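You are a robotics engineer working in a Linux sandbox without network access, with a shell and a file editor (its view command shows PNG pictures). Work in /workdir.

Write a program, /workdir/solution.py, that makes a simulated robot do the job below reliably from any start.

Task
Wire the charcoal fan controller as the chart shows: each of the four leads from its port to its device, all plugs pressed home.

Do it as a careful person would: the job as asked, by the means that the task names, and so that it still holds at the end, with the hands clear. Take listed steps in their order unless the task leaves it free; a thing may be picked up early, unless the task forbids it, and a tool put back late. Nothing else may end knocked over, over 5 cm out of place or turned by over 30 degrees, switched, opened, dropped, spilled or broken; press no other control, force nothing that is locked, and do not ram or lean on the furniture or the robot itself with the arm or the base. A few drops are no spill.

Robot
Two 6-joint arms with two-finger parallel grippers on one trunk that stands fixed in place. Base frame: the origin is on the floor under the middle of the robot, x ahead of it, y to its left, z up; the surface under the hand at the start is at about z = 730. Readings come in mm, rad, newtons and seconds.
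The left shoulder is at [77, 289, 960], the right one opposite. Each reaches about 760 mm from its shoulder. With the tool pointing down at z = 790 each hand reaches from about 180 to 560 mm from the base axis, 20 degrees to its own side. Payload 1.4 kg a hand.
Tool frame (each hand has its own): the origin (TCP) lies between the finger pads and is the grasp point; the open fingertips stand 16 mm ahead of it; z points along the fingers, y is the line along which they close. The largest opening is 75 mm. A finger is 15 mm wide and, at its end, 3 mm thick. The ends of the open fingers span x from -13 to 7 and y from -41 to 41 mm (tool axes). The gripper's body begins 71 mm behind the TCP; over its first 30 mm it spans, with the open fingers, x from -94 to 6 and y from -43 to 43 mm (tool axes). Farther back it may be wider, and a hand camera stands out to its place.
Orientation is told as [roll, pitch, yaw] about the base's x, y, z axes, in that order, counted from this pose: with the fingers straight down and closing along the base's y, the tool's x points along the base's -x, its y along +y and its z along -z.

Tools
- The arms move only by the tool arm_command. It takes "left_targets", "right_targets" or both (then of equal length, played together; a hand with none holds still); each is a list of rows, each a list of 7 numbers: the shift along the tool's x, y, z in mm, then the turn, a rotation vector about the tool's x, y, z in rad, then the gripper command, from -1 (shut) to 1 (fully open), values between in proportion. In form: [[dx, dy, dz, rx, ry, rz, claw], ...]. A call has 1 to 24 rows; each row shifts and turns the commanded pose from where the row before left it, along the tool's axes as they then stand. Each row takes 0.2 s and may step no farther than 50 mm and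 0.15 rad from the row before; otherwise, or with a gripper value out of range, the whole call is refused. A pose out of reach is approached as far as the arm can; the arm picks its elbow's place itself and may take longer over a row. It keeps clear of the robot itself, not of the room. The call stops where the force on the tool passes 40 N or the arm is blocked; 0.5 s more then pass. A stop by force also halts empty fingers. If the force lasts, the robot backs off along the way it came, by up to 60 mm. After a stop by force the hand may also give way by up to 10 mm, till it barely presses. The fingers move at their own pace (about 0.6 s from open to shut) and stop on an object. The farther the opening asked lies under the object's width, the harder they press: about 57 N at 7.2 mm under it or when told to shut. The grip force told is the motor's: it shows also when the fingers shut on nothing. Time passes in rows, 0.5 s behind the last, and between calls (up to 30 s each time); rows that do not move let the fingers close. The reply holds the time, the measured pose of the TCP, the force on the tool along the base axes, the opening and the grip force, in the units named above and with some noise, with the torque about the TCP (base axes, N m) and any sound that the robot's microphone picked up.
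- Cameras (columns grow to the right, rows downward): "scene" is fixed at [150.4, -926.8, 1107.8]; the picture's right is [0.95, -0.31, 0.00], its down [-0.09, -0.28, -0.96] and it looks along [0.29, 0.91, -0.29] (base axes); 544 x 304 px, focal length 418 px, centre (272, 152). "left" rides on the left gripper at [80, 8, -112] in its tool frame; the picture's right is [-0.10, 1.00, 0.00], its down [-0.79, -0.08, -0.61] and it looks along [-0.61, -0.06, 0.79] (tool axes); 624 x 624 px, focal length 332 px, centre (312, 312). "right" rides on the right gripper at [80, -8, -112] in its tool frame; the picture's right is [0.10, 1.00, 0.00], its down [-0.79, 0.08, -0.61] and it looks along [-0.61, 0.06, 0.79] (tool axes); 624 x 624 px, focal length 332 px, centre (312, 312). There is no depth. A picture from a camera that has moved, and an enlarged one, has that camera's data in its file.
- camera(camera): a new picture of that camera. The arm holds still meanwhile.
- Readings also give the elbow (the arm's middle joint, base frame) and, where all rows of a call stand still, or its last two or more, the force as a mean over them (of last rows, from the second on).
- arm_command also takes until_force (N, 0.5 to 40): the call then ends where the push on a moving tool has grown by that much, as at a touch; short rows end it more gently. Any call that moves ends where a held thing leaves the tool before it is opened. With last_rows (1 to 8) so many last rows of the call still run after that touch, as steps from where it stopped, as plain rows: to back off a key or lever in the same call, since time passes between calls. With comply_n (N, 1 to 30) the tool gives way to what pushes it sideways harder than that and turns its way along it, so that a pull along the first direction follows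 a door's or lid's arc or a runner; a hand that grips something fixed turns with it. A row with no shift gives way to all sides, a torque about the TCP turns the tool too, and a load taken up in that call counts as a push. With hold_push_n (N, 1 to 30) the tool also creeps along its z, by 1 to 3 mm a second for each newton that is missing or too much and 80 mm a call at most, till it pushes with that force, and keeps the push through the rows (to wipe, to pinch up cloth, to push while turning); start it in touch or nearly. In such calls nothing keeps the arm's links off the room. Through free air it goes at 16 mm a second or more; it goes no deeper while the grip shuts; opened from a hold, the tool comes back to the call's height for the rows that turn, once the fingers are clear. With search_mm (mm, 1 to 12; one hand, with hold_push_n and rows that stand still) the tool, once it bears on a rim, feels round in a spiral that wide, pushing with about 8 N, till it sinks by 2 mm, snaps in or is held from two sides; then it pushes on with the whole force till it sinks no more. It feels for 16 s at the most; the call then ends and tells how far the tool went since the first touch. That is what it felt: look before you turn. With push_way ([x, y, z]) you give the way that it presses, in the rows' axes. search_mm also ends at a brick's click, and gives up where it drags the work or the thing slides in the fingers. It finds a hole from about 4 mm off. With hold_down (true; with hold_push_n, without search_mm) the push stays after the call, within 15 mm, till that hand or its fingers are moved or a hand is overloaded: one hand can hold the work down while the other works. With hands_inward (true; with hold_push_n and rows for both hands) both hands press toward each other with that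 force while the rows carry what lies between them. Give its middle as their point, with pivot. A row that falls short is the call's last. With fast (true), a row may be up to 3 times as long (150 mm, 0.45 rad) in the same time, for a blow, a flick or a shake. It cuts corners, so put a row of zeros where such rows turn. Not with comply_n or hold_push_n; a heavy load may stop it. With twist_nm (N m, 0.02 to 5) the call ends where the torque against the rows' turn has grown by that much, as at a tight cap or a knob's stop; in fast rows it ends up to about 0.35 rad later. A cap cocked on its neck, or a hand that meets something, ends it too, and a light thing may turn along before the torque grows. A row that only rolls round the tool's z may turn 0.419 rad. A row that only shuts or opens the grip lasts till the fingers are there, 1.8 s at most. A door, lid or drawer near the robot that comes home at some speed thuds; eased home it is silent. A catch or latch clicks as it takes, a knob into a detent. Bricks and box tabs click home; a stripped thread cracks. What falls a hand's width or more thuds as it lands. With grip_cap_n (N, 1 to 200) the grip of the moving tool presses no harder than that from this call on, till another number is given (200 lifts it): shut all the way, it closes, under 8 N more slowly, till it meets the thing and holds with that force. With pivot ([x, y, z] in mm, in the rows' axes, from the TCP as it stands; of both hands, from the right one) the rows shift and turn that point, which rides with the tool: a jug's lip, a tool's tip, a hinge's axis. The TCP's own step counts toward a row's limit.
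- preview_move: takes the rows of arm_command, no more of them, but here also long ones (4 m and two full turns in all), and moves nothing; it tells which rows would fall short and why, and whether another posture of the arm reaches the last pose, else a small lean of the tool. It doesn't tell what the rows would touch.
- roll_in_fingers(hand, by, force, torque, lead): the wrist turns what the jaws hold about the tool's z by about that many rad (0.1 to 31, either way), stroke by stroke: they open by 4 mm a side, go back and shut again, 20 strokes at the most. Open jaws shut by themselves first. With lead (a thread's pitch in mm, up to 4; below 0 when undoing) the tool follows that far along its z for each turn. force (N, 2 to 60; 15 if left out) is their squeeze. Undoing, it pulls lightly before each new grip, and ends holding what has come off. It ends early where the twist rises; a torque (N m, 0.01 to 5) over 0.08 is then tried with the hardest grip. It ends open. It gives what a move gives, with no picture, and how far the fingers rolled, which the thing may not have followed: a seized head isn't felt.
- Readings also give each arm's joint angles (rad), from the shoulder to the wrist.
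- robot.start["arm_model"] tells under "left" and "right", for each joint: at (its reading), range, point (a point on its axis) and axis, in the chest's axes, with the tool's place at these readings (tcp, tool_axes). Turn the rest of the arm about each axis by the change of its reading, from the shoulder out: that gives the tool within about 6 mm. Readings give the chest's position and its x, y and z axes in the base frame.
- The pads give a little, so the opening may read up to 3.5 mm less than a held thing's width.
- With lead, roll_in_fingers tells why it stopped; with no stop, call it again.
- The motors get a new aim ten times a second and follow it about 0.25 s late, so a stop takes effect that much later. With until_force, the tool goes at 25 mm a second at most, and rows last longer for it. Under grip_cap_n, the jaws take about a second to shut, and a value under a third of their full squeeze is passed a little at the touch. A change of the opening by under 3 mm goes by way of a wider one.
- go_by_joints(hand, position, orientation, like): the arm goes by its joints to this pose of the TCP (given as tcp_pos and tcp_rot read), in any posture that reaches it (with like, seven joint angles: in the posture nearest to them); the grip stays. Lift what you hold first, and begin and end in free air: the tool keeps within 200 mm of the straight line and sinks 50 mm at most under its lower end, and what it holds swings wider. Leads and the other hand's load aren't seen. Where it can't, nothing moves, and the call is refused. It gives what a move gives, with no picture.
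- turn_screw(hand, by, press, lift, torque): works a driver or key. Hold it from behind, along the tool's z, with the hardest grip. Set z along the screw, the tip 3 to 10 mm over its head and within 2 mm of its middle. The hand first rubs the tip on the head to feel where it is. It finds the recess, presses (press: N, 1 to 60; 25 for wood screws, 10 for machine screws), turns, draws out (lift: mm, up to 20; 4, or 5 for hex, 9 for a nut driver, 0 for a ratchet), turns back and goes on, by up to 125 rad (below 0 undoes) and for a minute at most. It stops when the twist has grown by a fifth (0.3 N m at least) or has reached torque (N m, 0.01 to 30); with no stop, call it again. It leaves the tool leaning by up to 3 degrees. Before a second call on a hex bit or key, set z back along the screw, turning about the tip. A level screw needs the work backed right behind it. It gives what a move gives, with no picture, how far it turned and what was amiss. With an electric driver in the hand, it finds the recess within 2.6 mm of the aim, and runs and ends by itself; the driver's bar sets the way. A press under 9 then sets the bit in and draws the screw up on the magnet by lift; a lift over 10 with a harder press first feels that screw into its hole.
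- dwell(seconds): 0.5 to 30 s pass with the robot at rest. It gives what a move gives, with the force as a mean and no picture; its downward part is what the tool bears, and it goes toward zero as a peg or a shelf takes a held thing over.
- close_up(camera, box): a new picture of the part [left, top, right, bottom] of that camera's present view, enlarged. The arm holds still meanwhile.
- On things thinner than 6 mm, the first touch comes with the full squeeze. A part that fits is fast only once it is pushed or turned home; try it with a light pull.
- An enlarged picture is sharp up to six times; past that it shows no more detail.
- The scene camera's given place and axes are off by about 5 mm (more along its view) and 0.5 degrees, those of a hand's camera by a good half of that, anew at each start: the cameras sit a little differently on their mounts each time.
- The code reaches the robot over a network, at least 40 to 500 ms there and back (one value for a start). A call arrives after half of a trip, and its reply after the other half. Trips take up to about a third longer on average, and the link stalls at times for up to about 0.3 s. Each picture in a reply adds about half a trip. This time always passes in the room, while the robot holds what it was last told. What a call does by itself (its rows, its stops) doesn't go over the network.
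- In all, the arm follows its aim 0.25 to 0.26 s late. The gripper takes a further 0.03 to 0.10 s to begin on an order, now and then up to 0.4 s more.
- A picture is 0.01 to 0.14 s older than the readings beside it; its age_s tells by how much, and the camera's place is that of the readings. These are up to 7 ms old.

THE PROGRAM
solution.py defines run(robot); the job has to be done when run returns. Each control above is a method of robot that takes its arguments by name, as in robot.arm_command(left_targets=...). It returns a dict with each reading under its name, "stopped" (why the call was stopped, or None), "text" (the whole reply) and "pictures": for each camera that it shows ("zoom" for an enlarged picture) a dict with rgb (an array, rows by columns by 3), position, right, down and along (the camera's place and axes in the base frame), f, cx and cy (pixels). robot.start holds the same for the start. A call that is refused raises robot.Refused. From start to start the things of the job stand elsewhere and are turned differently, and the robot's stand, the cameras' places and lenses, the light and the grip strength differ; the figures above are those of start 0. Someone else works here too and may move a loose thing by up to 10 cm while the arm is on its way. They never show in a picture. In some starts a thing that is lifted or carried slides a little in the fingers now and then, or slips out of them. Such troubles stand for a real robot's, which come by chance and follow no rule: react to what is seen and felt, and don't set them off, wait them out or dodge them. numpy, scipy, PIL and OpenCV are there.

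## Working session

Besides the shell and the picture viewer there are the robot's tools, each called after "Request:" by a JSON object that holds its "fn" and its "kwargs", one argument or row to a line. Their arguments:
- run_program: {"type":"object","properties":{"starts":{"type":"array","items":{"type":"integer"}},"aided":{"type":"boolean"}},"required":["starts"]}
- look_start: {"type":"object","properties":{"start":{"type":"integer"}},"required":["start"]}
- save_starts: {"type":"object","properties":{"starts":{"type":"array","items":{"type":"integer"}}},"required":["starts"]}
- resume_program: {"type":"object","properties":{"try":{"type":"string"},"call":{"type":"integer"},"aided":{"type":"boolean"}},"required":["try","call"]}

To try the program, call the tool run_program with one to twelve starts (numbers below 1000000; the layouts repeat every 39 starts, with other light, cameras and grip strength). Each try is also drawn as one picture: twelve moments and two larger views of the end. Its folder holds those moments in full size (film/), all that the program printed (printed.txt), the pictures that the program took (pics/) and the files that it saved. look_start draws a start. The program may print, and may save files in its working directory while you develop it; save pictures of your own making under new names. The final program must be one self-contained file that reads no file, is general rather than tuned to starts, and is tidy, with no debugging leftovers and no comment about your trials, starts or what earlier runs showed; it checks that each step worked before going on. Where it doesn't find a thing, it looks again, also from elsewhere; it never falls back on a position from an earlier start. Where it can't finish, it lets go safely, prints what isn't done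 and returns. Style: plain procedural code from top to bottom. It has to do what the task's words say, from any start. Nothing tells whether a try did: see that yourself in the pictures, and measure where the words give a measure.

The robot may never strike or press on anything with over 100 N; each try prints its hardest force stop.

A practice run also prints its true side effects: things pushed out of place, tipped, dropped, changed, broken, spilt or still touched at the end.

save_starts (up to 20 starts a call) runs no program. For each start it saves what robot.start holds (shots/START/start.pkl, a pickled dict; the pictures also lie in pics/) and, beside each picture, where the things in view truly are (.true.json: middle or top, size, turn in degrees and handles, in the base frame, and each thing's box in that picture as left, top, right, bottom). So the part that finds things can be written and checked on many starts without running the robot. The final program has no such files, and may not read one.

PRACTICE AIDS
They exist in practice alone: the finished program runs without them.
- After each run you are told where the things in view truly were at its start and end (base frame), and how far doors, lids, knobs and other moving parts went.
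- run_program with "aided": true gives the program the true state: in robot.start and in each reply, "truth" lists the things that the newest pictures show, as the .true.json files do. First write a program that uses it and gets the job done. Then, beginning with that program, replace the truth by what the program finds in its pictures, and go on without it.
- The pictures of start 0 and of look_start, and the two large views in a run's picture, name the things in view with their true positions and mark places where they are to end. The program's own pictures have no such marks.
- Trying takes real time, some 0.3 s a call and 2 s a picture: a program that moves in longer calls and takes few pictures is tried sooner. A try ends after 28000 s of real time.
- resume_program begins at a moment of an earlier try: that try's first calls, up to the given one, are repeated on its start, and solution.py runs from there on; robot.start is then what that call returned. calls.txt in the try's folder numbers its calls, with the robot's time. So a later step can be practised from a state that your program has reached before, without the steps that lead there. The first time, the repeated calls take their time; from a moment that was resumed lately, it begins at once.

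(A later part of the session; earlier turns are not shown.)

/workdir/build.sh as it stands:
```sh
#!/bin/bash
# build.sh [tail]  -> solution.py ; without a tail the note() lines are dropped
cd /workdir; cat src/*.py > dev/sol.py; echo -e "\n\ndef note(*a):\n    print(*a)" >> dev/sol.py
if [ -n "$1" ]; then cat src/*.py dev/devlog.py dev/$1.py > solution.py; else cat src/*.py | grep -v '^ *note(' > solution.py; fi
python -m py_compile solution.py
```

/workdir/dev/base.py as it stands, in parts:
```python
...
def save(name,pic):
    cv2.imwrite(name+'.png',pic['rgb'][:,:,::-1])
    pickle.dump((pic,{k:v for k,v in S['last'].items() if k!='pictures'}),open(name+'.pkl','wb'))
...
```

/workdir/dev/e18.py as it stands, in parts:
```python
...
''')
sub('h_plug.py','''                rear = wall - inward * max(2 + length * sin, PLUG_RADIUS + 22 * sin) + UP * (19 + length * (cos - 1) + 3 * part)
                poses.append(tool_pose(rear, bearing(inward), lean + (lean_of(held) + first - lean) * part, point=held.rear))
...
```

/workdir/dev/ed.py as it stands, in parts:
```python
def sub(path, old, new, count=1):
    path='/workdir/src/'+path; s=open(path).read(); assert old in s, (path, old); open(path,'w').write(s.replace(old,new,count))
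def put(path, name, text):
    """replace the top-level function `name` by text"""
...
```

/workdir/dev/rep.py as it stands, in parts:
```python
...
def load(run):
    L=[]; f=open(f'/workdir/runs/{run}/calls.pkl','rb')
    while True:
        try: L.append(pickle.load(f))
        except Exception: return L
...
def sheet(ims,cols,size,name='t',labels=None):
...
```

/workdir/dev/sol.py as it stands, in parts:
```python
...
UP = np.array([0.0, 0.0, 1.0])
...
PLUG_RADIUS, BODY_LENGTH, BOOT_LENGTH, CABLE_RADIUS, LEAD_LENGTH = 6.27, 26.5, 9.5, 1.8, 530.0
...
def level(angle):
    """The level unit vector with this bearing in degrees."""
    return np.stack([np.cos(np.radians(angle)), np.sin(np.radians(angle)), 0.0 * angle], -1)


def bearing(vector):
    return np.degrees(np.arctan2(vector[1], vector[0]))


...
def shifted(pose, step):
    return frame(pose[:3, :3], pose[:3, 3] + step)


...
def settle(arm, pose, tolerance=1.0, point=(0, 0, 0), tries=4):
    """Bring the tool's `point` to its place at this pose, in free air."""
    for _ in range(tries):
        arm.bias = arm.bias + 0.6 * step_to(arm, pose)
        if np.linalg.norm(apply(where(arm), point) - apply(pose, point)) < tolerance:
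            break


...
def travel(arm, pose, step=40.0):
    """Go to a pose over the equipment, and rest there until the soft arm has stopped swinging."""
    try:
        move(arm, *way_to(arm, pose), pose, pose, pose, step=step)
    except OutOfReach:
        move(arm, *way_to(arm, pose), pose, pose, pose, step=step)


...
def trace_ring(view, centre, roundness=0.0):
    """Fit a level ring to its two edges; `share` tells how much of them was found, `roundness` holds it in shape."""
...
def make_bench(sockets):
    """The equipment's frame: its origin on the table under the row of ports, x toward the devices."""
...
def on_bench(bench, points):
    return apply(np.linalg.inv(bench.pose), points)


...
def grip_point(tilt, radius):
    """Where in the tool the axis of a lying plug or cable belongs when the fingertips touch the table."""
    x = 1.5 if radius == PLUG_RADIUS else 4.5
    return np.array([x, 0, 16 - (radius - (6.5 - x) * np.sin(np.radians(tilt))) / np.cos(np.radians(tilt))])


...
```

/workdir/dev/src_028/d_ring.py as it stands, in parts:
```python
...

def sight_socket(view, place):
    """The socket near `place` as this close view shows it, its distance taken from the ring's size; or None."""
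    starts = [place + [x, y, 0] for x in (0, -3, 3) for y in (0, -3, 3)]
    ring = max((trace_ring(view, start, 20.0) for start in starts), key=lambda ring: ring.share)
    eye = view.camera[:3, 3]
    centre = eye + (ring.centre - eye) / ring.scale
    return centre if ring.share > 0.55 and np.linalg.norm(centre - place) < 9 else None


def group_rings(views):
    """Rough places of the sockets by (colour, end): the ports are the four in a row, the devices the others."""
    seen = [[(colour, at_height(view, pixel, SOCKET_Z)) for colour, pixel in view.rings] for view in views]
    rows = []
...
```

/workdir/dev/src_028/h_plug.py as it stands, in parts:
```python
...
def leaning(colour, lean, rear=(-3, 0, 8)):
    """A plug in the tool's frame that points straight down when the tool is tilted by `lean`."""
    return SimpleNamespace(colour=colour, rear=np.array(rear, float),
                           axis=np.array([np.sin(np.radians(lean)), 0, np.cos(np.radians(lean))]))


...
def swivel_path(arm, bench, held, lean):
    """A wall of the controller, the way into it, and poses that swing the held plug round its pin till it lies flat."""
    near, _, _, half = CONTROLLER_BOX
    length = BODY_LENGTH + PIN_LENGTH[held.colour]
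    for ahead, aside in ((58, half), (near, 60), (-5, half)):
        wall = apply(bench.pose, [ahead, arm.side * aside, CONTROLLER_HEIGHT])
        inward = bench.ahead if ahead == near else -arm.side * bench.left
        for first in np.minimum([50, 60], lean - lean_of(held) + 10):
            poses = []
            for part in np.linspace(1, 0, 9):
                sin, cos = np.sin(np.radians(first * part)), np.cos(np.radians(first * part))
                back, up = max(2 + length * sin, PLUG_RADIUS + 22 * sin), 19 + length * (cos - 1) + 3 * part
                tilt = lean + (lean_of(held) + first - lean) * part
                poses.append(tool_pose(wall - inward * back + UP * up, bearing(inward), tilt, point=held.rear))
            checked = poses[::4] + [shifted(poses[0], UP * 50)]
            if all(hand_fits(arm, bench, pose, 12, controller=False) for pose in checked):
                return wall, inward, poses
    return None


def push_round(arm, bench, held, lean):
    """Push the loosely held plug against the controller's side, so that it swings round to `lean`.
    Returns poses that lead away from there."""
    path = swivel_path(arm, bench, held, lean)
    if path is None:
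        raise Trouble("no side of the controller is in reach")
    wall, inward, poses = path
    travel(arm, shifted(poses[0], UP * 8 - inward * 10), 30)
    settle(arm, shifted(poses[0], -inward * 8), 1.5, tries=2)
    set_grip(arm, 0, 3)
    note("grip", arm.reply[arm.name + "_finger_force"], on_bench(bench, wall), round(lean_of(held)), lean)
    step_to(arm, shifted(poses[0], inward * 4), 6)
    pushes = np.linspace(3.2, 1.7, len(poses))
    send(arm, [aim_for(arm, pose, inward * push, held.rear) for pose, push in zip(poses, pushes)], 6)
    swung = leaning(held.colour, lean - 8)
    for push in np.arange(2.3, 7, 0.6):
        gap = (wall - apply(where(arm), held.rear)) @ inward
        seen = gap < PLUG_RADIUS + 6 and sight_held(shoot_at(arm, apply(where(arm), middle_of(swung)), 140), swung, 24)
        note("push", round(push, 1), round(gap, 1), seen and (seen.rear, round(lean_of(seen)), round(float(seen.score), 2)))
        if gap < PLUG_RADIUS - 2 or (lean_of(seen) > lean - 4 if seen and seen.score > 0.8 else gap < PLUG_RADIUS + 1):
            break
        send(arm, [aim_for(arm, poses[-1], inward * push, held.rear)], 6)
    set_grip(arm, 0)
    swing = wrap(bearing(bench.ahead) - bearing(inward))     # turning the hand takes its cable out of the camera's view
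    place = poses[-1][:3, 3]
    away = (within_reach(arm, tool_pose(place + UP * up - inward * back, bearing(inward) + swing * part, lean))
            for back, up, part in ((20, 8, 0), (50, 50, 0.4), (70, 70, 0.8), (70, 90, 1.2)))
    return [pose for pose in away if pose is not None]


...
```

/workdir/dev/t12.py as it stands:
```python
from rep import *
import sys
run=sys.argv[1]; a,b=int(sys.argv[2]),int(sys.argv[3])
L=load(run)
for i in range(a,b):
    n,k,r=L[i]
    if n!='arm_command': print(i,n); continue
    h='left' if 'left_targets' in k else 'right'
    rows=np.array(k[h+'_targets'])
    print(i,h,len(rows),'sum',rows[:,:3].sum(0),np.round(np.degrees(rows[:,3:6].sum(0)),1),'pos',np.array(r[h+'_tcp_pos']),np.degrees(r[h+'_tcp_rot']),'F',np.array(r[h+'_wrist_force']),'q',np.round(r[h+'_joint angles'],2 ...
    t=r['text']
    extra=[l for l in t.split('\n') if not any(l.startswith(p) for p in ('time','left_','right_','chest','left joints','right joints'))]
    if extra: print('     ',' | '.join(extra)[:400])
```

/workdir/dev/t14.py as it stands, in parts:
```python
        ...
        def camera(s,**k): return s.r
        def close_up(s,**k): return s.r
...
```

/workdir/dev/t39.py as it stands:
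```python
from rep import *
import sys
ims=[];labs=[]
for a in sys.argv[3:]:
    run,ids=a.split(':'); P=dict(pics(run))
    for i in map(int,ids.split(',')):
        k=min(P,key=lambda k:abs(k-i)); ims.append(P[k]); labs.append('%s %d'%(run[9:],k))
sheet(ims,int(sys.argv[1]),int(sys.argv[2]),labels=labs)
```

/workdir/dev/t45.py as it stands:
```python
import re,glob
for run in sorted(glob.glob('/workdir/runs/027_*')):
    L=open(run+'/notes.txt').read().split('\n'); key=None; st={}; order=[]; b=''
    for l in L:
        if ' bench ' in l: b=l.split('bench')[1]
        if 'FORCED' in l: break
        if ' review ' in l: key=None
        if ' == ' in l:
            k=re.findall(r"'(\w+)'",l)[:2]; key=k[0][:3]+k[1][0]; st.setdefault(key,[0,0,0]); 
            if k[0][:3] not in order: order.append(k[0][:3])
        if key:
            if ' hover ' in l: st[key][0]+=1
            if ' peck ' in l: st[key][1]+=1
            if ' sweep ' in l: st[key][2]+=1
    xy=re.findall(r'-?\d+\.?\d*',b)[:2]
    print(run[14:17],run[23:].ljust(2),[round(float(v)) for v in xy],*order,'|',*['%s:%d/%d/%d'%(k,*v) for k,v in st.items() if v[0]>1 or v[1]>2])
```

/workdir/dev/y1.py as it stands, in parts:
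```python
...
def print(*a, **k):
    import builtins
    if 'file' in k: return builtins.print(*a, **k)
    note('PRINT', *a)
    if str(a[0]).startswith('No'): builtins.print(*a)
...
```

```bash
cd /workdir/dev; python t43.py $(cd ../runs; ls -d 028_*) 2>&1 | cut -c1-110; sed -i 's/027_/028_/' t45.py; python t45.py; grep -h PRINT ../runs/028_*/notes.txt | cut -d' ' -f3- | sort | uniq -c; sed -n "/== ('red', 'port')/,\$p" ../runs/028_start46/notes.txt | grep -vE "push|held|pin |collar|peck|miss|gap" | sed 's/np.float64//g; s/array//g; s/  */ /g' | cut -c1-130 | head -50
```

```text
028_start22 rev [431] | end t645 +0 +0 +0 +0 -0 -0 -0 -0 | PRINT All four leads are conne
028_start39 rev [487] | end t772 +0 +0 +0 +0 -0 -0 -0 -0 | PRINT All four leads are conne
028_start42 rev [508] | end t636 +1 +0 +0 +0 -0 -0 -0 -0 | PRINT All four leads are conne
028_start44 rev [526] | end t809 +0 +0 +1 +1 -0 -0 -0 -0 | PRINT All four leads are conne
028_start45 rev [550] | end t809 +0 +0 +0 +0 -0 -0 -0 -0 | PRINT All four leads are conne
028_start46 rev [802] | end t1501 +0 +0 +0 +0 +99 -0 -0 -0 | room 60.0 tilt 15 [ 156.8 -245
028_start48 rev [508] | end t781 +0 +0 +0 +0 -0 -0 -0 -0 | PRINT All four leads are conne
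028_start51 rev [512] | end t759 +0 +0 +0 +0 -0 -0 -0 -0 | PRINT All four leads are conne
028_start53 rev [555] | end t741 +0 +0 +0 +0 -0 -0 -0 +1 | PRINT All four leads are conne
028_start56 rev [525] | end t755 +0 +0 +0 +0 -0 -0 +1 -0 | PRINT All four leads are conne
028_start62 rev [457] | end t651 +0 +0 +0 +0 -0 -0 +1 +1 | PRINT All four leads are conne
028_start74 rev [606] | end t824 +0 +0 +0 +0 -0 -0 -0 -0 | PRINT All four leads are conne
028 22 [285, -38] yel red blu bla |
028 39 [285, -31] yel red blu bla | blup:2/1/1
028 42 [337, 13] red yel blu bla |
028 44 [334, 20] yel red blu bla | blap:2/1/1
028 45 [280, -31] red yel blu bla | redp:1/4/0 blup:2/1/1
028 46 [338, 14] yel red blu bla | redp:6/5/1
028 48 [333, 22] yel red blu bla | yeld:1/3/0
028 51 [385, -30] yel red blu bla |
028 53 [282, 17] yel red blu bla | yeld:2/5/0
028 56 [387, -30] yel red blu bla | blup:1/4/0
028 62 [336, 72] yel red blu bla |
028 74 [436, 74] yel red blu bla |
     11 All four leads are connected.
      2 right hand, plug_in: no side of the controller is in reach
      1 right hand, plug_in: the pin did not find the hole
      3 right hand, plug_in: the plug did not swing round as it should
283 == ('red', 'port') 22 [15, 22, 29, 35] t 396.0
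286 survey red 1 [(1.0, ([ 179., -365.]), -57, 60)]
288 room 60.0 tilt 15 [ 177.9 -365.4 5.1]
295 down [ 5.8 -1.5 0.7] 1.0 0.7 0.0
300 down [ 3.8 -1.7 1.2] 1.0 0.7 0.0
306 down [1.4 1.3 1.8] 1.0 0.6 0.0
314 grip 7.1 [ 58. -83. 36.] -74 22
332 hover 60 None None
339 hover 75 None None
346 hover 90 None None
348 sweep 70 -180
357 hover 60 None None
364 hover 75 None None
371 hover 90 [-0.9 3.7 2.1] None
388 !! stopped in row 6 (right hand): the arm was blocked; the commanded pose is now the measured one [335.7 59.4 812.6]
389 !! stopped in row 20 (right hand): the arm was blocked; the commanded pose is now the measured one [334.2 61.7 813.4]
389 home 0 26 False 2.5 0 0
406 home 0 12 False 2.1 0 0
420 home 0 12 False 3.3 0 0
428 == ('red', 'port') 22 [15, 22, 29, 35] t 572.9
431 survey red 2 [(1.0, ([ 186., -341.]), -86, 60)]
433 room 60.0 tilt 15 [ 186.5 -340.4 5.4]
440 down [5.3 0.7 0.9] 1.0 0.6 0.0
447 down [3.7 0.1 1.2] 1.0 0.5 0.0
454 down [ 1.1 -0.9 1.9] 1.0 1.0 0.0
462 grip 6.4 [ 58. -83. 36.] -74 22
470 PRINT right hand, plug_in: no side of the controller is in reach
476 == ('red', 'port') 22 [15, 22, 29, 35] t 643.6
479 survey red 2 [(1.0, ([ 196., -316.]), -80, 60)]
479 fetch [ 197.9 -328.9] -80 6 -13.25 -0.0 -2.39
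479 spot [ 180. -395.]
481 aim 0.93 0 0 0 2
489 pinched 11.2 23.7
492 laid 11.2 23.7
497 survey red 2 [(1.0, ([ 179., -376.]), -58, 60)]
499 room 60.0 tilt 15 [ 178.2 -377.3 5.4]
505 down [3.7 1.9 1. ] 1.0 0.6 0.0
510 down [2.8 1.6 1.2] 1.0 0.8 0.0
515 down [ 2.2 -0.5 1.2] 1.0 0.7 0.0
523 grip 6.6 [ 58. -83. 36.] -73 22
549 PRINT right hand, plug_in: no side of the controller is in reach
557 inner black 2551 368.5263082402643
557 inner blue 608 309.28938352282483
557 == ('blue', 'device') 22 [15, 22, 29, 35] t 755.0
561 survey blue 4 [(1.0, ([117., 349.]), 14, 41), (1.0, ([129., 302.]), 14, 42)]
563 room 42.0 tilt 15 [127.8 302.7 5.8]
569 down [ 1.6 -0.9 0.9] 1.0 0.4 0.0
577 grip 6.5 [58. 83. 36.] -74 22
588 hover 0 [ 1.7 -1.1 -2.5] [ 5. -1.5 -5.4]
603 home 0 16 snap 12.3 0 0
```

```bash
cd /workdir/dev; python t39.py 4 310 028_start46:284,322,329,332,339,346,371,378,463,467,469,530; sed -n '/^314 grip/,/^332/p;/^462 grip/,/^470/p;/^523 grip/,/^549/p' ../runs/028_start46/notes.txt | sed 's/np.float64//g; s/array//g; s/  */ /g' | cut -c1-100
```

```text
314 grip 7.1 [ 58. -83. 36.] -74 22
316 push 2.3 12.3 False
318 push 2.9 10.6 (([-1.8, 0.9, 10.7]), 25, 0.72)
320 push 3.5 9.1 (([-2.4, 1. , 11.5]), 31, 0.67)
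322 push 4.1 7.1 (([-3.7, 1.1, 12.9]), 39, 0.79)
325 held (([-4.4, 1.1, 13.7]), 44, 0.74)
327 held (([-4.3, 1.1, 13.4]), 44, 0.86)
329 pin (([-4.4, 1.1, 13.7]), 44, 0.97) 44
332 pin (([-4.4, 1.1, 13.6]), 45, 0.95) 45
462 grip 6.4 [ 58. -83. 36.] -74 22
465 push 2.3 2.7 None
468 held (([ 3.8, 0.9, 13. ]), -98, 0.78)
470 held (([ 2.5, 1.1, 16.1]), -103, 0.93)
523 grip 6.6 [ 58. -83. 36.] -73 22
525 push 2.3 12.4 False
527 push 2.9 12.2 None
529 push 3.5 12.0 None
531 push 4.1 11.8 None
533 push 4.7 11.6 None
535 push 5.3 11.3 None
537 push 5.9 11.2 None
539 push 6.5 11.1 None
543 held None
545 held None
547 held None
549 held (([ 2. , 1. , 17.1]), -115, 0.92)
```

View /workdir/view/t.png

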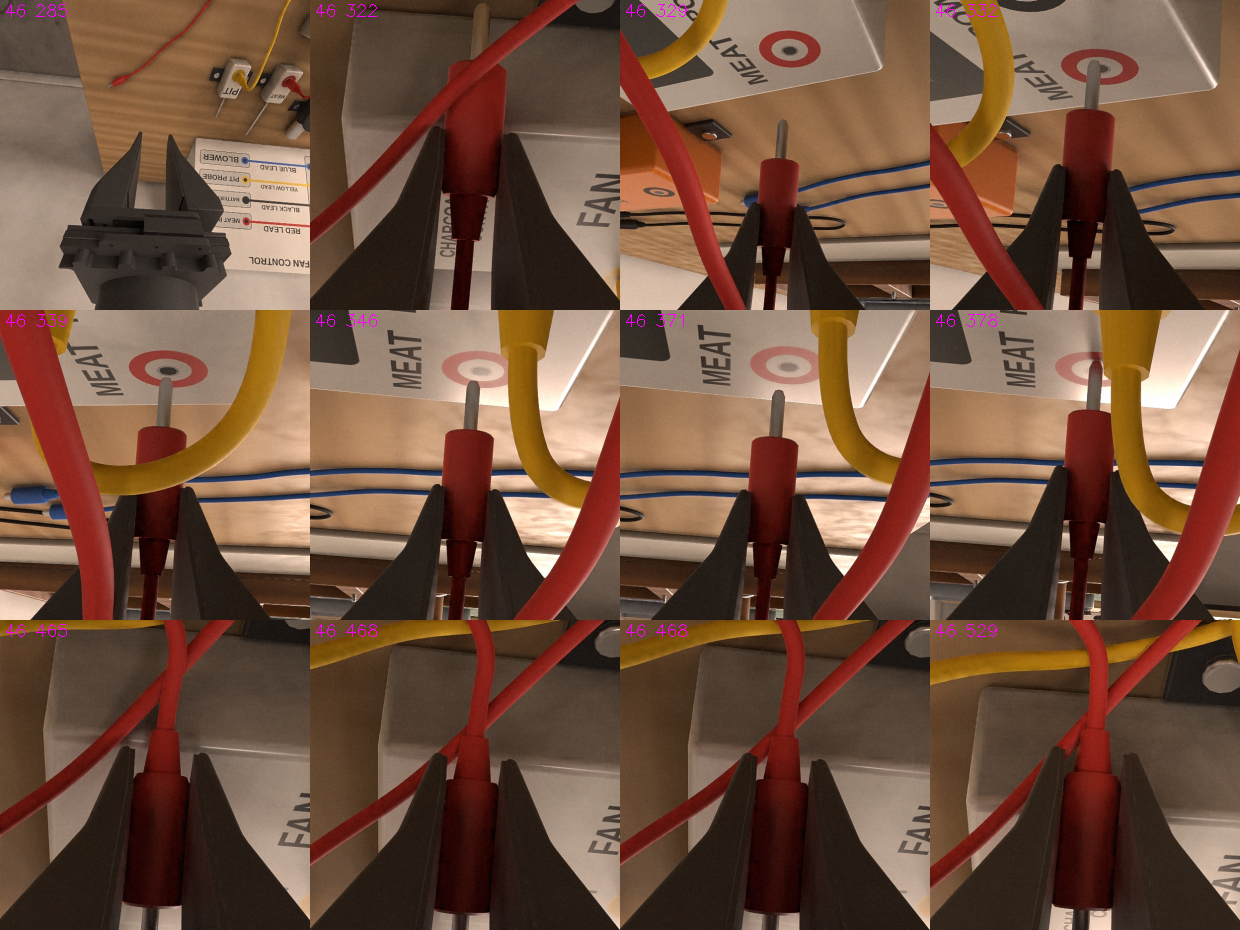

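```bash
cd /workdir/dev; python t14.py 028_start46; cat > t53.py <<'E'
from rep import *
import sol
sol.note=lambda *a: None
arms,bench,cal,views=pickle.load(open('/workdir/runs/028_start46/views.pkl','rb')); V={v.i:v for v in views}
s=bench.sockets['red','port']; print(s)
for i in (329,332,336,339,343,346,354,357,368,371):
    if i not in V: continue
    v=V[i]; v.rgb=v.rgb.astype(np.float32)
    rings=[trace_ring(v,s+[x,y,0],20.0) for x in (0,-3,3) for y in (0,-3,3)]
    r=max(rings,key=lambda r:r.share); eye=v.camera[:3,3]; c=eye+(r.centre-eye)/r.scale
    t=s-eye
    print(i,round(r.share,2),r.centre-s,round(r.scale,3),c-s,'slant',round(np.linalg.norm(t[:2])/-t[2],2),'q',np.round(v.q,2).tolist())
E
python t53.py; cat x3.py | head -30
```

```text
028_start46 [337.6  13.8 729.6] 275
[337.3  73.9 765.6]
329 0.33 [-3.1  2.2  0. ] 0.951 [ 0.1  9.  -5. ] slant 1.49 q [0.91, 0.46, 2.01, -0.05, 1.49, -0.17]
332 0.24 [-2.6  2.4  0. ] 0.995 [-2.3  3.  -0.4] slant 1.98 q [0.91, 0.52, 2.03, -0.11, 1.51, -0.18]
336 0.27 [-0.1  4.1  0. ] 0.739 [ 10.9  55.9 -29.2] slant 1.76 q [0.85, 0.52, 1.98, -0.05, 1.3, -0.41]
339 0.26 [0.  0.8 0. ] 0.954 [ 1.5  7.9 -3.6] slant 1.98 q [0.85, 0.54, 1.99, -0.06, 1.28, -0.42]
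343 0.27 [-4.2  1.8  0. ] 0.767 [ -7.4  47.1 -24.3] slant 1.85 q [0.8, 0.57, 1.88, 0.11, 1.1, -0.68]
346 0.28 [-0.4 -3.1  0. ] 0.707 [ -4.1  56.3 -30.9] slant 1.97 q [0.8, 0.59, 1.87, 0.11, 1.08, -0.69]
354 0.34 [-0.3  3.4  0. ] 1.013 [-1.1  1.7  0.9] slant 2.04 q [0.9, 0.51, 2.05, -0.14, 1.49, -0.19]
357 0.29 [-0.2 -4.3  0. ] 0.846 [ 11.9  19.2 -13.5] slant 2.01 q [0.91, 0.51, 2.05, -0.14, 1.5, -0.19]
368 0.74 [-1.2  7.7  0. ] 1.026 [-0.9  3.7  2.1] slant 1.81 q [0.8, 0.58, 1.87, 0.12, 1.1, -0.69]
371 0.3 [-1.2 -2.3  0. ] 0.834 [ -3.3  26.2 -15.6] slant 1.86 q [0.8, 0.59, 1.85, 0.13, 1.09, -0.68]
def survey(a, table):
    found = []
    for x, z, t in ((430, 1000, 5), (540, 980, 20)):
        move(a, tool_pose([x, a.side * 320, z], 0, t)); v = shoot(a)
        found += [p for c in COLOURS for p in find_plugs(v, c, table) if p.score > .66]
    return found
def look(arm, held, socket, spread=9):
    view = shoot_at(arm, (socket + apply(where(arm), held.rear)) / 2, 170)
    h, s = sight_held(view, held, spread), sight_socket(view, socket)
    if h is None or s is None: print('    unseen', h is None, s is None, arm.robot.n)
    held = h if h and h.score > .75 else held; socket = socket if s is None else s
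    tip = apply(view.tool, tip_of(held)); eye = view.camera[:3, 3]
    flat = eye + (tip - eye) * (socket[2] - eye[2]) / (tip[2] - eye[2])
    R = np.array([level(bearing(socket - eye)), level(bearing(socket - eye) + 90), UP])
    print('    look', arm.robot.n, 'held', held.rear, round(lean_of(held), 1), round(getattr(held, 'score', 0), 2), 'sock', socket, '3d', R @ (tip - socket), 'flat', (R @ (flat - socket))[:2])
    return held, socket, flat - socket
def insert(arm, held, socket, yaw):
    move(arm, upright_pose(held, socket + UP * 80, yaw), upright_pose(held, socket + UP * 20, yaw), step=30)
    held, socket, _ = look(arm, held, socket, 12)
    settle(arm, upright_pose(held, socket + UP * 5, yaw), 1, tip_of(held), 2)
    held, socket, _ = look(arm, held, socket)
    goal = socket.copy()
    for attempt in range(4):
        tip = tip_of(held)
        settle(arm, upright_pose(held, goal + UP * 3, yaw), 0.6, tip)
        t0 = apply(where(arm), tip)
        step_to(arm, upright_pose(held, goal - UP * 2, yaw), 4)
        t1 = apply(where(arm), tip)
        send(arm, [aim_for(arm, where(arm), -UP * 4, tip)], 6)
        t2 = apply(where(arm), tip)
```

```bash
cd /workdir/dev; cat devlog.py; sed -n '452,466p' ../runs/028_start46/calls.txt | cut -c1-140; python t12.py 028_start46 454 465 | cut -c1-170
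```

```text
# ======== dev
import pickle, time, os, sys
np.set_printoptions(precision=1, suppress=True, linewidth=200)
class Logged:
    def __init__(s, r):
        s.r = r; s.start = r.start; s.Refused = r.Refused; s.log = [('start', {}, r.start)]; s.truth = r.start.get('truth', []); s.f = open('calls.pkl', 'wb'); pickle.dump(s.log[0], s.f); s.n = 0
    def __getattr__(s, name):
        def f(**kw):
            r = getattr(s.r, name)(**kw); s.n += 1
            if r.get('truth'): s.truth = r['truth']
            keep = r if name in ('camera', 'close_up') else {k: v for k, v in r.items() if k != 'pictures'}
            pickle.dump((name, kw, keep), s.f); s.f.flush()
            return r
        return f
def tplugs(robot, colour):
    return [(np.array(t['centre']), t['yaw'] + 90, t['tilt']) for t in robot.truth if t['name'] == colour + ' plug']
452 600.5 s arm_command
453 601.4 s arm_command
454 601.6 s close_up
455 604.0 s arm_command
456 605.2 s arm_command
457 606.6 s arm_command
458 612.2 s arm_command
459 615.1 s arm_command
460 615.9 s arm_command
461 616.8 s arm_command
462 618.2 s arm_command
463 619.4 s arm_command
464 622.3 s arm_command
465 622.5 s close_up
466 624.3 s arm_command
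454 close_up
455 right 1 sum [0. 0. 0.] [ 0. -0. -0.] pos [ 521.1 -309.4  745.6] [ -3.9 -16.8 -81.7] F [2.5 0.7 0.5] q [-0.0, 1.02, 0.0, 1.23, 0.92, 1.87, 1.44]
      stops so far: 3
456 right 3 sum [ -5.4   0.8 -21.3] [-0.3 -0.1  0. ] pos [ 518.1 -308.9  757.8] [ -4.8 -16.7 -81.4] F [ 1.4 -0.3 -2. ] q [-0.0, 1.0, 0.0, 1.21, 0.97, 1.87, 1.44]
      stops so far: 3
457 right 1 sum [0. 0. 0.] [-0.  0. -0.] pos [ 520.2 -308.7  760. ] [ -4.4 -16.8 -81.5] F [ 1.6 -0.5 -0.8] q [-0.0, 1.0, 0.0, 1.21, 0.97, 1.87, 1.44]
      stops so far: 3
458 right 24 sum [  95.4   79.1 -151.9] [  -0.     1.9 -148.1] pos [ 417.7 -126.   877.2] [-5.4 15.6 64. ] F [1.4 1.5 0.5] q [0.6, 0.89, 0.0, 1.04, 1.4, 1.79, -0.51]
      stops so far: 3
459 right 11 sum [-51.3  16.3  84.8] [ -0.    0.6 -29.5] pos [402.5 -96.4 801.4] [ 2.9 17.2 95. ] F [ 0.1 -1.8  5.9] q [0.71, 0.95, 0.0, 1.25, 1.17, 1.78, -0.92]
      stops so far: 3
460 right 1 sum [-0.8  0.5 14.5] [-0.5  0.8 -0.3] pos [ 402.2 -100.   782.3] [ 3.2 17.9 95.1] F [-1.5 -0.5  4.7] q [0.71, 0.99, 0.0, 1.26, 1.12, 1.79, -0.92]
      stops so far: 3
461 right 1 sum [  1.   -5.1 -11.2] [ 1.9 -1.1 -0.2] pos [402.6 -99.5 782.1] [ 3.  17.5 95.7] F [0.4 0.5 3.5] q [0.71, 0.98, 0.0, 1.28, 1.11, 1.79, -0.93]
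      stops so far: 3
462 right 1 sum [0. 0. 0.] [ 0. -0. -0.] pos [402.7 -99.9 779. ] [ 2.7 17.2 95.9] F [-0.4 -0.2  0.8] q [0.71, 0.97, 0.0, 1.3, 1.09, 1.79, -0.94]
      stops so far: 3
463 right 3 sum [-13.7   1.5   2.5] [-0.4  0.7 -0. ] pos [401.9 -94.4 778.3] [ 3.4 18.5 96.1] F [ 0.7 -2.   0.8] q [0.72, 1.01, 0.0, 1.23, 1.13, 1.8, -0.92]
      stops so far: 3
464 right 11 sum [-28.   -7.1 -27. ] [  4.6 -38.6  -0.6] pos [400.2 -67.5 787.7] [  0.2 -18.   95.1] F [ 3.1  1.1 -0.7] q [0.58, 0.67, 0.0, 1.7, 0.62, 1.29, -1.06]
      stops so far: 3
```

```bash
cd /workdir; cat > solution.py <<'E'
import pickle, numpy as np
from PIL import Image
def run(robot):
    f=open('/workdir/runs/028_start46/calls.pkl','rb'); L=[pickle.load(f) for _ in range(470)]
    for i in range(455,465):
        n,k,r=L[i]
        rows=k['right_targets']; parts=[rows[:8],rows[8:16],rows[16:]] if i==458 else [rows]
        for p in parts:
            r=robot.arm_command(**{**k,'right_targets':p})
            c=robot.close_up(camera='right',box=[190,200,430,440])
            t=[(x['centre'],x['tilt'],x['yaw']) for x in c['truth'] if x['name']=='red plug' and abs(x['centre'][0]-480)+abs(x['centre'][1]+50)>5]
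            print(i,r['right_tcp_pos'],np.degrees(r['right_tcp_rot']).round(),r['right_opening'],t)
            Image.fromarray(c['pictures']['zoom']['rgb']).save('x%d_%d.png'%(i,parts.index(p)))
E
```

```text
(no output)
```

Request:
{"fn": "resume_program", "kwargs": {
  "try": "028_start46",
  "call": 454,
  "aided": true
}}

```text
start 46: the program ran to its end; ended at 630 s after 24 calls; force stops 0; side effects: fc red lead a is still touched; picture: runs/029_start46/film.png
truly, at the start (base frame, mm): red lead middle [585.0, -246.0, 732.0]; red plug middle [729.0, -290.0, 736.0], turned -98.0 degrees; black lead middle [541.0, 407.0, 732.0]; black plug middle [686.0, 375.0, 736.0], turned -112.0 degrees; black plug middle [668.0, 330.0, 736.0], turned -112.0 degrees; yellow lead middle [451.0, -220.0, 733.0]; yellow plug middle [579.0, -137.0, 736.0], turned -82.0 degrees; yellow plug middle [585.0, -185.0, 736.0], turned -82.0 degrees; blue lead middle [330.0, 313.0, 732.0]; blue plug middle [466.0, 371.0, 736.0], turned -76.0 degrees; blue plug middle [477.0, 324.0, 736.0], turned -76.0 degrees
truly, at the end (base frame, mm): red lead middle [397.0, -115.0, 753.0]; red plug middle [393.0, -55.0, 787.0], turned 140.0 degrees; red plug middle [480.0, -50.0, 771.0], turned 76.0 degrees; black lead middle [541.0, 407.0, 732.0]; black plug middle [686.0, 375.0, 736.0], turned -112.0 degrees; black plug middle [668.0, 330.0, 736.0], turned -112.0 degrees; yellow lead middle [367.0, -82.0, 772.0]; yellow plug middle [335.0, 0.0, 777.0], turned -130.0 degrees; yellow plug middle [480.0, -140.0, 771.0], turned -105.0 degrees; blue lead middle [330.0, 313.0, 732.0]; blue plug middle [466.0, 371.0, 736.0], turned -76.0 degrees; blue plug middle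 [477.0, 324.0, 736.0], turned -76.0 degrees; wiring chart middle [750.0, 46.0, 863.0], turned -90.0 degrees
455 [520.9, -309.3, 745.4] [ -4. -17. -82.] 11.7 [([525.0, -332.0, 736.0], 90, 1.0)]
456 [518.1, -309.0, 756.6] [ -5. -17. -81.] 11.7 [([522.0, -332.0, 747.0], 90, 1.0)]
457 [519.1, -308.6, 760.0] [ -5. -17. -81.] 10.9 [([523.0, -332.0, 750.0], 90, 1.0)]
458 [497.6, -257.9, 874.5] [-12. -12. -52.] 10.9 [([507.0, -276.0, 861.0], 88, 31.0)]
458 [447.0, -187.6, 875.2] [-16.   4.   5.] 10.9 [([460.0, -189.0, 854.0], 76, 107.0)]
458 [415.6, -127.7, 874.8] [-5. 16. 64.] 10.9 [([415.0, -116.0, 848.0], 64, 175.0)]
459 [402.2, -96.8, 800.8] [ 3. 17. 95.] 10.9 [([392.0, -85.0, 776.0], 69, -163.0)]
460 [402.7, -99.6, 786.3] [ 3. 18. 95.] 10.9 [([392.0, -87.0, 766.0], 95, 174.0)]
461 [403.0, -99.4, 786.1] [ 3. 18. 96.] 10.9 [([392.0, -87.0, 766.0], 95, 174.0)]
462 [402.6, -99.3, 785.4] [ 3. 17. 96.] 11.7 [([393.0, -87.0, 765.0], 97, 173.0)]
463 [401.4, -94.0, 777.9] [ 4. 18. 96.] 11.7 [([392.0, -84.0, 760.0], 112, 159.0)]
464 [400.4, -68.4, 787.5] [  0. -18.  95.] 11.7 [([393.0, -55.0, 787.0], 147, 140.0)]
```

```bash
cd /workdir; ./build.sh y1; cd dev; python - <<'E'
from rep import *
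import glob
fs=[f for f in sorted(glob.glob('/workdir/runs/029_start46/x*.png'))][2:10]
sheet([cv2.imread(f)[:,:,::-1] for f in fs],4,310,labels=[f[-9:-4] for f in fs])
E
```

```text
(no output)
```

View /workdir/view/t.png

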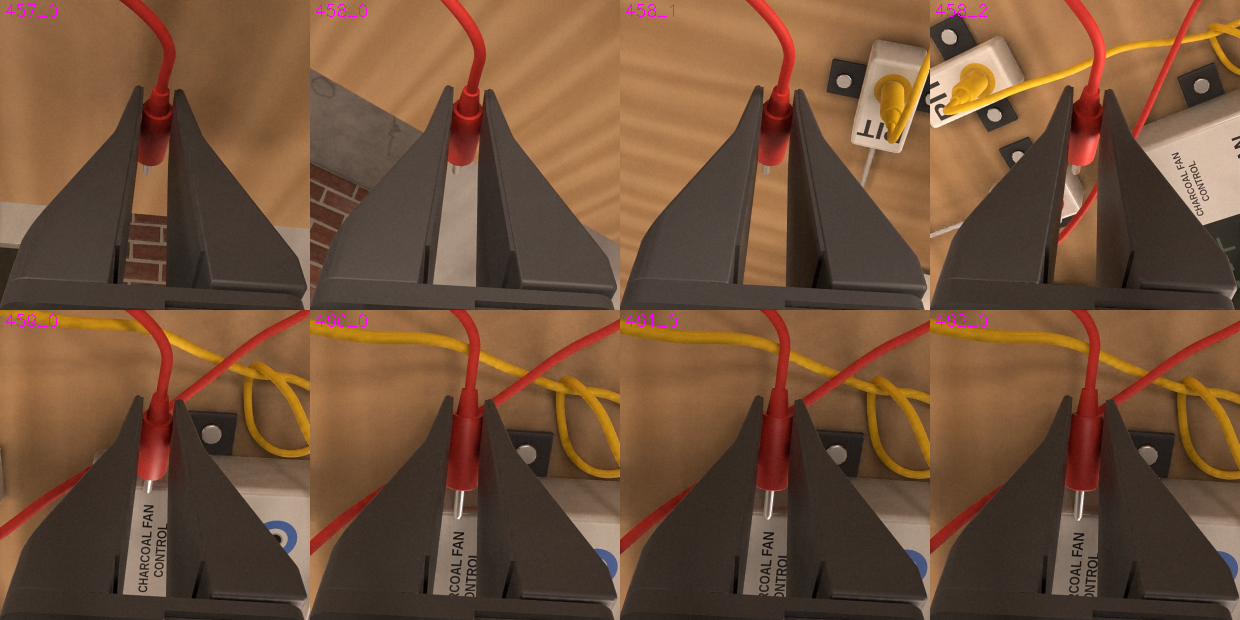

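```bash
cd /workdir/dev; cat > e19.py <<'E'
from ed import *
sub('d_ring.py','''    starts = [place + [x, y, 0] for x in (0, -3, 3) for y in (0, -3, 3)]
    ring = max((trace_ring(view, start, 20.0) for start in starts), key=lambda ring: ring.share)
    eye = view.camera[:3, 3]
''','''    eye = view.camera[:3, 3]
    way = level(bearing(place - eye))
    starts = [place + way * along + np.cross(UP, way) * aside for along in range(-12, 13, 3) for aside in (0, -3, 3)]
    ring = max((trace_ring(view, start, 20.0) for start in starts), key=lambda ring: ring.share)
''')
sub('h_plug.py','''            checked = poses[::4] + [shifted(poses[0], UP * 50)]
''','''            checked = poses[::4] + [shifted(poses[0], UP * up - inward * 18) for up in (0, 50)]
''')
sub('h_plug.py','''    travel(arm, shifted(poses[0], UP * 8 - inward * 10), 30)
    settle(arm, shifted(poses[0], -inward * 8), 1.5, tries=2)
''','''    travel(arm, shifted(poses[0], UP * 8 - inward * 20), 30)
    settle(arm, shifted(poses[0], -inward * 16), 1.5, tries=2)
''')
sub('h_plug.py','if seen and seen.score > 0.8 else gap','if seen and seen.score > 0.65 else gap')
E
python e19.py; cd ..; ./build.sh y1; cd dev; cat > t54.py <<'E'
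from rep import *
import sol,time,importlib.util,subprocess
sol.note=lambda *a: None
arms,bench,cal,views=pickle.load(open('/workdir/runs/028_start46/views.pkl','rb')); V={v.i:v for v in views}
s=bench.sockets['red','port']
for i in (329,332,336,339,343,346,354,357,368,371):
    v=V[i]; v.rgb=v.rgb.astype(np.float32); t=time.time(); c=sight_socket(v,s); print(i,None if c is None else c-s,round(time.time()-t,2),end='; ')
print()
for a in arms: a.base=np.eye(4); a.offset=np.zeros(6)
loc={k:on_bench(bench,v) for k,v in bench.sockets.items()}
for x in (280,335,385,440):
  for y in (-88,-30,20,78):
    b=make_bench({k:v+[x,y,730] for k,v in loc.items()}); o=[]
    for arm in arms:
        b.seated={k for k in loc if k[0] in (('red','yellow','black') if arm.side>0 else ('yellow',))}
        for lean in (22,34):
            w=[swivel_path(arm,b,leaning('red',t-92,grip_point(t,PLUG_RADIUS)),lean) for t in (15,22,29,35)]
            o.append(''.join('-' if p is None else {58:'s',-27:'f',-5:'n'}[round(on_bench(b,p[0])[0])] for p in w))
    print(x,y,*o,end=' | ')
  print()
E
python t54.py
```

```text
329 [-1.   5.7  2. ] 0.1; 332 [-0.4  5.   2.3] 0.09; 336 [0.  4.4 2.1] 0.1; 339 [-0.8  4.5  1.9] 0.1; 343 [-0.6  2.   3. ] 0.09; 346 [-2.   4.6  2.5] 0.09; 354 [-1.2  5.2  3.1] 0.09; 357 [-0.9  5.4  2.9] 0.1; 368 [-0.8  3.6  2.2] 0.09; 371 [-0.9  3.9  2.2] 0.1; 
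280 -88 ssss ssss ssss ssss | 280 -30 ssss ssss ssss ssss | 280 20 ssss ssss ssss ssss | 280 78 ssss ssss ssss ssss | 
335 -88 ssss ssss ssss ssss | 335 -30 ssss ssss ssss ssss | 335 20 ssss ssss ssss ssss | 335 78 ssss ssss ssss ssss | 
385 -88 -sss -sss ssss ssss | 385 -30 ssss ssss ssss ssss | 385 20 ssss ssss ssss ssss | 385 78 ssss ssss -sss -sss | 
440 -88 ---f ---f ssss ssss | 440 -30 --ss --ss ssss ssss | 440 20 ssss ssss -sss -sss | 440 78 ssss ssss -nff -nff | 
```

```bash
cd /workdir/dev; cat > t55.py <<'E'
from rep import *
import sol,re,glob
def old(view, place):
    starts = [place + [x, y, 0] for x in (0, -3, 3) for y in (0, -3, 3)]
    ring = max((trace_ring(view, start, 20.0) for start in starts), key=lambda ring: ring.share)
    eye = view.camera[:3, 3]
    centre = eye + (ring.centre - eye) / ring.scale
    return centre if ring.share > 0.55 and np.linalg.norm(centre - place) < 9 else None
n=[0,0,0,0]
for run in sorted(glob.glob('/workdir/runs/02[5678]*/views.pkl')):
    run=run[:-10]
    arms,bench,cal,views=pickle.load(open(run+'/views.pkl','rb')); V={v.i:v for v in views}
    for l in open(run+'/notes.txt'):
        if ' review ' in l: key=None
        if ' == ' in l: key=tuple(re.findall(r"'(\w+)'",l)[:2])
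        if '  pin ' in l and key and int(l.split()[0]) in V:
            v=V[int(l.split()[0])]; v.rgb=v.rgb.astype(np.float32); s=bench.sockets[key]
            a,b=old(v,s),sight_socket(v,s); v.rgb=None; n[0]+=1
            if a is None and b is not None: n[1]+=1; print(run[14:17],run[23:],v.i,'new',b-s,end='; ')
            elif a is not None and b is None: n[2]+=1; print(run[14:17],run[23:],v.i,'LOST',a-s,end='; ')
            elif a is not None and np.linalg.norm(a-b)>1: n[3]+=1; print(run[14:17],run[23:],v.i,'DIFF',a-s,b-s,end='; ')
print(n)
E
python t55.py
```

```text
025 11 184 DIFF [ 0.5 -0.1 -1.6] [ 1.8 -0.2 -2.7]; 025 11 443 DIFF [ 1.  -0.2 -1.2] [ 1.8 -0.2 -2.1]; 025 11 587 LOST [ 0.5  0.8 -0.1]; 025 11 615 DIFF [1.5 0.5 0.3] [ 2.3  2.1 -1.6]; 025 13 237 DIFF [ 0.9 -1.3 -1.9] [ 1.9 -1.4 -2.9]; 025 13 443 DIFF [ 3.7 -2.8 -2.5] [ 4.6 -2.8 -3.3]; 025 13 463 DIFF [ 6.2 -0.6 -4.4] [ 3.5 -0.6 -2.5]; 025 13 591 DIFF [ 2.9  0.1 -1.9] [ 3.6  0.2 -2.7]; 025 13 598 DIFF [ 4.  -0.3 -3.4] [ 2.7 -0.4 -2.2]; 025 14 141 DIFF [-0.1 -0.3 -1.5] [ 1.6 -0.2 -3.1]; 025 14 755 LOST [ 6.4  1.1 -5.5]; 025 14 762 new [ 3.5  0.8 -4.8]; 025 14 765 DIFF [ 4.1  0.3 -5. ] [ 2.1  0.6 -3. ]; 025 14 772 LOST [ 2.   0.9 -3. ]; 025 14 782 LOST [ 1.5  1.5 -1.7]; 025 14 785 LOST [ 1.9  1.6 -2.2]; 025 14 815 DIFF [ 1.2 -0.5 -2.6] [ 2.  -0.9 -3.2]; 025 14 822 DIFF [ 0.5 -0.9 -1.7] [ 1.9 -1.6 -2.9]; 025 14 863 DIFF [-0.9 -5.1 -1.2] [-0.9 -3.4  0.3]; 025 15 405 DIFF [ 1.3  3.8 -3. ] [ 0.5  3.  -2. ]; 025 15 418 DIFF [ 0.5  2.8 -1.8] [ 1.4  3.7 -3.2]; 025 15 425 DIFF [ 0.3  3.  -1.6] [ 0.6  4.6 -3.2]; 025 15 494 new [-1.   4.4 -3.2]; 025 15 522 DIFF [-1.3  1.7 -1. ] [-1.8  3.2 -2.4]; 025 15 538 DIFF [ 0.2  3.2 -1.5] [ 1.3  5.4 -4.2]; 025 15 546 DIFF [ 0.4  4.1 -2.7] [-0.2  3.1 -1.7]; 025 15 548 DIFF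 [ 0.7  4.7 -3.1] [-0.   3.3 -1.7]; 025 15 563 DIFF [-0.6  4.  -0.7] [ 0.3  5.7 -2.2]; 025 15 580 DIFF [ 0.5  4.9 -3.9] [-0.3  3.6 -2.1]; 025 15 691 DIFF [ 3.7  1.9 -3.1] [ 2.7  1.4 -2. ]; 025 15 700 DIFF [ 4.1  2.4 -4.3] [ 1.9  1.2 -1.9]; 025 15 736 DIFF [ 3.1  1.9 -3.8] [ 1.7  1.2 -2. ]; 025 15 766 DIFF [-0.7  3.1 -1.3] [-0.5  4.9 -2.8]; 025 15 829 DIFF [ 3.4 -0.3 -2. ] [ 5.4 -0.2 -3.8]; 025 15 1074 DIFF [-1.1  2.7 -0.4] [-1.4  3.5 -1.2]; 025 16 116 DIFF [-1.3 -1.9  1.5] [-0.8 -2.5  0.7]; 025 16 163 DIFF [-0.   0.1 -2.4] [ 3.3 -0.2 -5.3]; 025 16 314 DIFF [ 2.   1.  -1.7] [ 1.4  0.4 -1. ]; 025 16 340 DIFF [ 0.5  1.6 -0.2] [ 2.1  3.3 -3.4]; 025 16 498 DIFF [ 1.4  2.  -1.4] [ 1.   1.2 -0.5]; 025 16 528 DIFF [ 1.7  2.3 -1.4] [ 1.   1.5 -0.3]; 025 16 544 DIFF [ 3.1  0.7 -1.3] [ 2.1 -0.5  0.2]; 025 2 66 DIFF [ 0.8 -0.4 -0.6] [ 1.7 -0.5 -1.4]; 025 2 113 DIFF [-0.7 -5.9 -1.7] [-1.  -4.1  0.1]; 025 2 115 new [-1.9 -3.3  1.2]; 025 2 165 DIFF [ 2.2  2.3 -2.5] [ 3.   2.3 -3.4]; 025 2 168 LOST [ 3.7  0.7 -3.7]; 025 2 175 DIFF [-1.2  1.8 -0.4] [ 1.2  1.3 -2.8]; 025 2 220 DIFF [-0.4 -3.8 -1.2] [-0.6 -3.1 -0.4]; 025 2 227 LOST [ 0.6 -6.2 -4.6]; 025 2 274 DIFF [ 2.8 -2.1 -1.4] [ 2.  -2.1 -0.8]; 025 2 288 DIFF [ 3.1 -0.2 -3.1] [ 1.  -0.4 -1.4]; 025 2 352 DIFF [-0.3  2.4 -1.3] [ 0.1  5.4 -3.7]; 025 2 376 DIFF [ 0.6  2.3 -1. ] [ 1.6  3.5 -2.6]; 025 2 395 DIFF [ 1.   1.1 -0.9] [ 2.1  2.4 -2.5]; 025 2 482 new [-0.2  2.  -0.7]; 025 2 489 new [-1.2  4.3 -2.4]; 025 2 594 LOST [-1.1  5.3 -1.9]; 025 4 104 DIFF [ 2.9  1.8 -1.3] [ 3.9  1.8 -2.2]; 025 4 220 DIFF [ 1.7  0.8 -1.8] [ 0.4  0.8 -0.3]; 025 4 266 DIFF [ 1.3 -3.3 -1.6] [ 0.3 -2.2 -0. ]; 025 4 273 DIFF [ 0.9 -0.8 -0.7] [ 1.6 -1.5 -1.7]; 025 4 382 DIFF [ 1.1  1.  -0.4] [ 1.6  1.9 -1.5]; 025 4 483 DIFF [0.9 2.3 0. ] [0.3 1.1 0.9]; 026 15 185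 DIFF [ 2.2  0.3 -2.7] [ 3.1  0.3 -3.4]; 026 15 304 new [ 3.4  0.6 -3.4]; 026 15 341 DIFF [ 4.4  0.4 -4.4] [ 2.9  0.2 -3.2]; 026 15 518 new [0.2 2.6 0.1]; 026 15 521 LOST [0.4 2.3 0.4]; 026 15 528 new [-0.4  2.2 -0.1]; 026 21 169 DIFF [ 2.  -3.6 -2.1] [ 3.1 -4.8 -3.7]; 026 21 173 DIFF [ 3.6 -3.5 -3.7] [ 2.7 -2.6 -2.5]; 026 21 368 new [ 4.  -2.  -4.5]; 026 21 438 DIFF [ 2.9  1.7 -2.3] [ 2.2  1.3 -1.4]; 026 21 544 new [-1.1  5.4 -0.3]; 026 22 261 DIFF [ 0.9  0.7 -2.1] [ 1.8  0.7 -2.8]; 026 22 512 DIFF [-0.1  3.   1.3] [ 0.1  5.4 -1.1]; 027 22 75 DIFF [ 2.3 -0.5 -3.4] [ 1.5 -0.5 -2.7]; 027 22 119 DIFF [-0.7 -0.4  2.7] [-0.5  1.9  0.2]; 027 22 224 DIFF [ 1.1  2.8 -0.9] [ 0.8  2.2 -0.1]; 027 22 300 DIFF [-0.9 -0.4 -0.7] [-0.2 -0.4 -1.5]; 027 22 386 DIFF [ 1.6 -1.  -2.2] [ 0.9 -0.9 -1.5]; 027 22 393 DIFF [ 0.7 -0.4 -2.3] [ 1.7 -0.5 -3.2]; 027 22 434 DIFF [ 0.1 -4.  -2.9] [-0.1 -2.7 -1.3]; 028 46 329 new [-1.   5.7  2. ]; 028 46 332 new [-0.4  5.   2.3]; 028 46 336 new [0.  4.4 2.1]; 028 46 339 new [-0.8  4.5  1.9]; 028 46 343 new [-0.6  2.   3. ]; 028 46 346 new [-2.   4.6  2.5]; 028 46 354 new [-1.2  5.2  3.1]; 028 46 357 new [-0.9  5.4  2.9]; 028 46 361 new [-0.1  4.4  2.1]; 028 46 364 new [-0.1  4.1  2.3]; 028 46 371 new [-0.9  3.9  2.2]; 028 46 378 new [-2.1  2.8  2. ]; 028 46 415 new [-2.   4.5  1.1]; 028 46 595 DIFF [ 3.   0.3 -3.4] [ 2.1  0.4 -2.6]; 028 46 639 LOST [ 2.  -6.9 -4.8]; 028 46 646 LOST [ 0.6 -5.6 -5. ]; [556, 23, 11, 66]
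```

```bash
cd /workdir/dev; cat > e20.py <<'E'
from ed import *
put('d_ring.py','sight_socket','''def sight_socket(view, place):
    """The socket near `place` as this close view shows it, its distance taken from the ring's size; or None."""
    eye = view.camera[:3, 3]
    way = level(bearing(place - eye))
    for steps in ((0, -3, 3), (-1.5, 1.5, -6, 6, -9, 9, -12, 12)):
        starts = [place + way * along + np.cross(UP, way) * aside for along in steps for aside in (0, -3, 3)]
        ring = max((trace_ring(view, start, 20.0) for start in starts), key=lambda ring: ring.share)
        centre = eye + (ring.centre - eye) / ring.scale
        if ring.share > 0.55 and np.linalg.norm(centre - place) < 9:
            return centre
    return None
''')
E
python e20.py; cd ..; ./build.sh y1; cd dev; python t55.py | tr ';' '\n' | grep -E "LOST|^ \[" ; python lint.py; cp -r ../src src_030
```

```text
 025 14 755 LOST [ 6.4  1.1 -5.5]
 025 14 782 LOST [ 1.5  1.5 -1.7]
 025 2 594 LOST [-1.1  5.3 -1.9]
 028 46 639 LOST [ 2.  -6.9 -4.8]
 028 46 646 LOST [ 0.6 -5.6 -5. ]
 [556, 26, 5, 54]
unused set()
long lines 0
```

```bash
cd /workdir; sed -i 's/np.linalg.norm(centre - place) < 9:/np.linalg.norm(centre - place) < 12:/' src/d_ring.py; ./build.sh y1; rm -rf dev/src_030; cp -r src dev/src_030; rm -rf runs/024_*
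```

```text
(no output)
```

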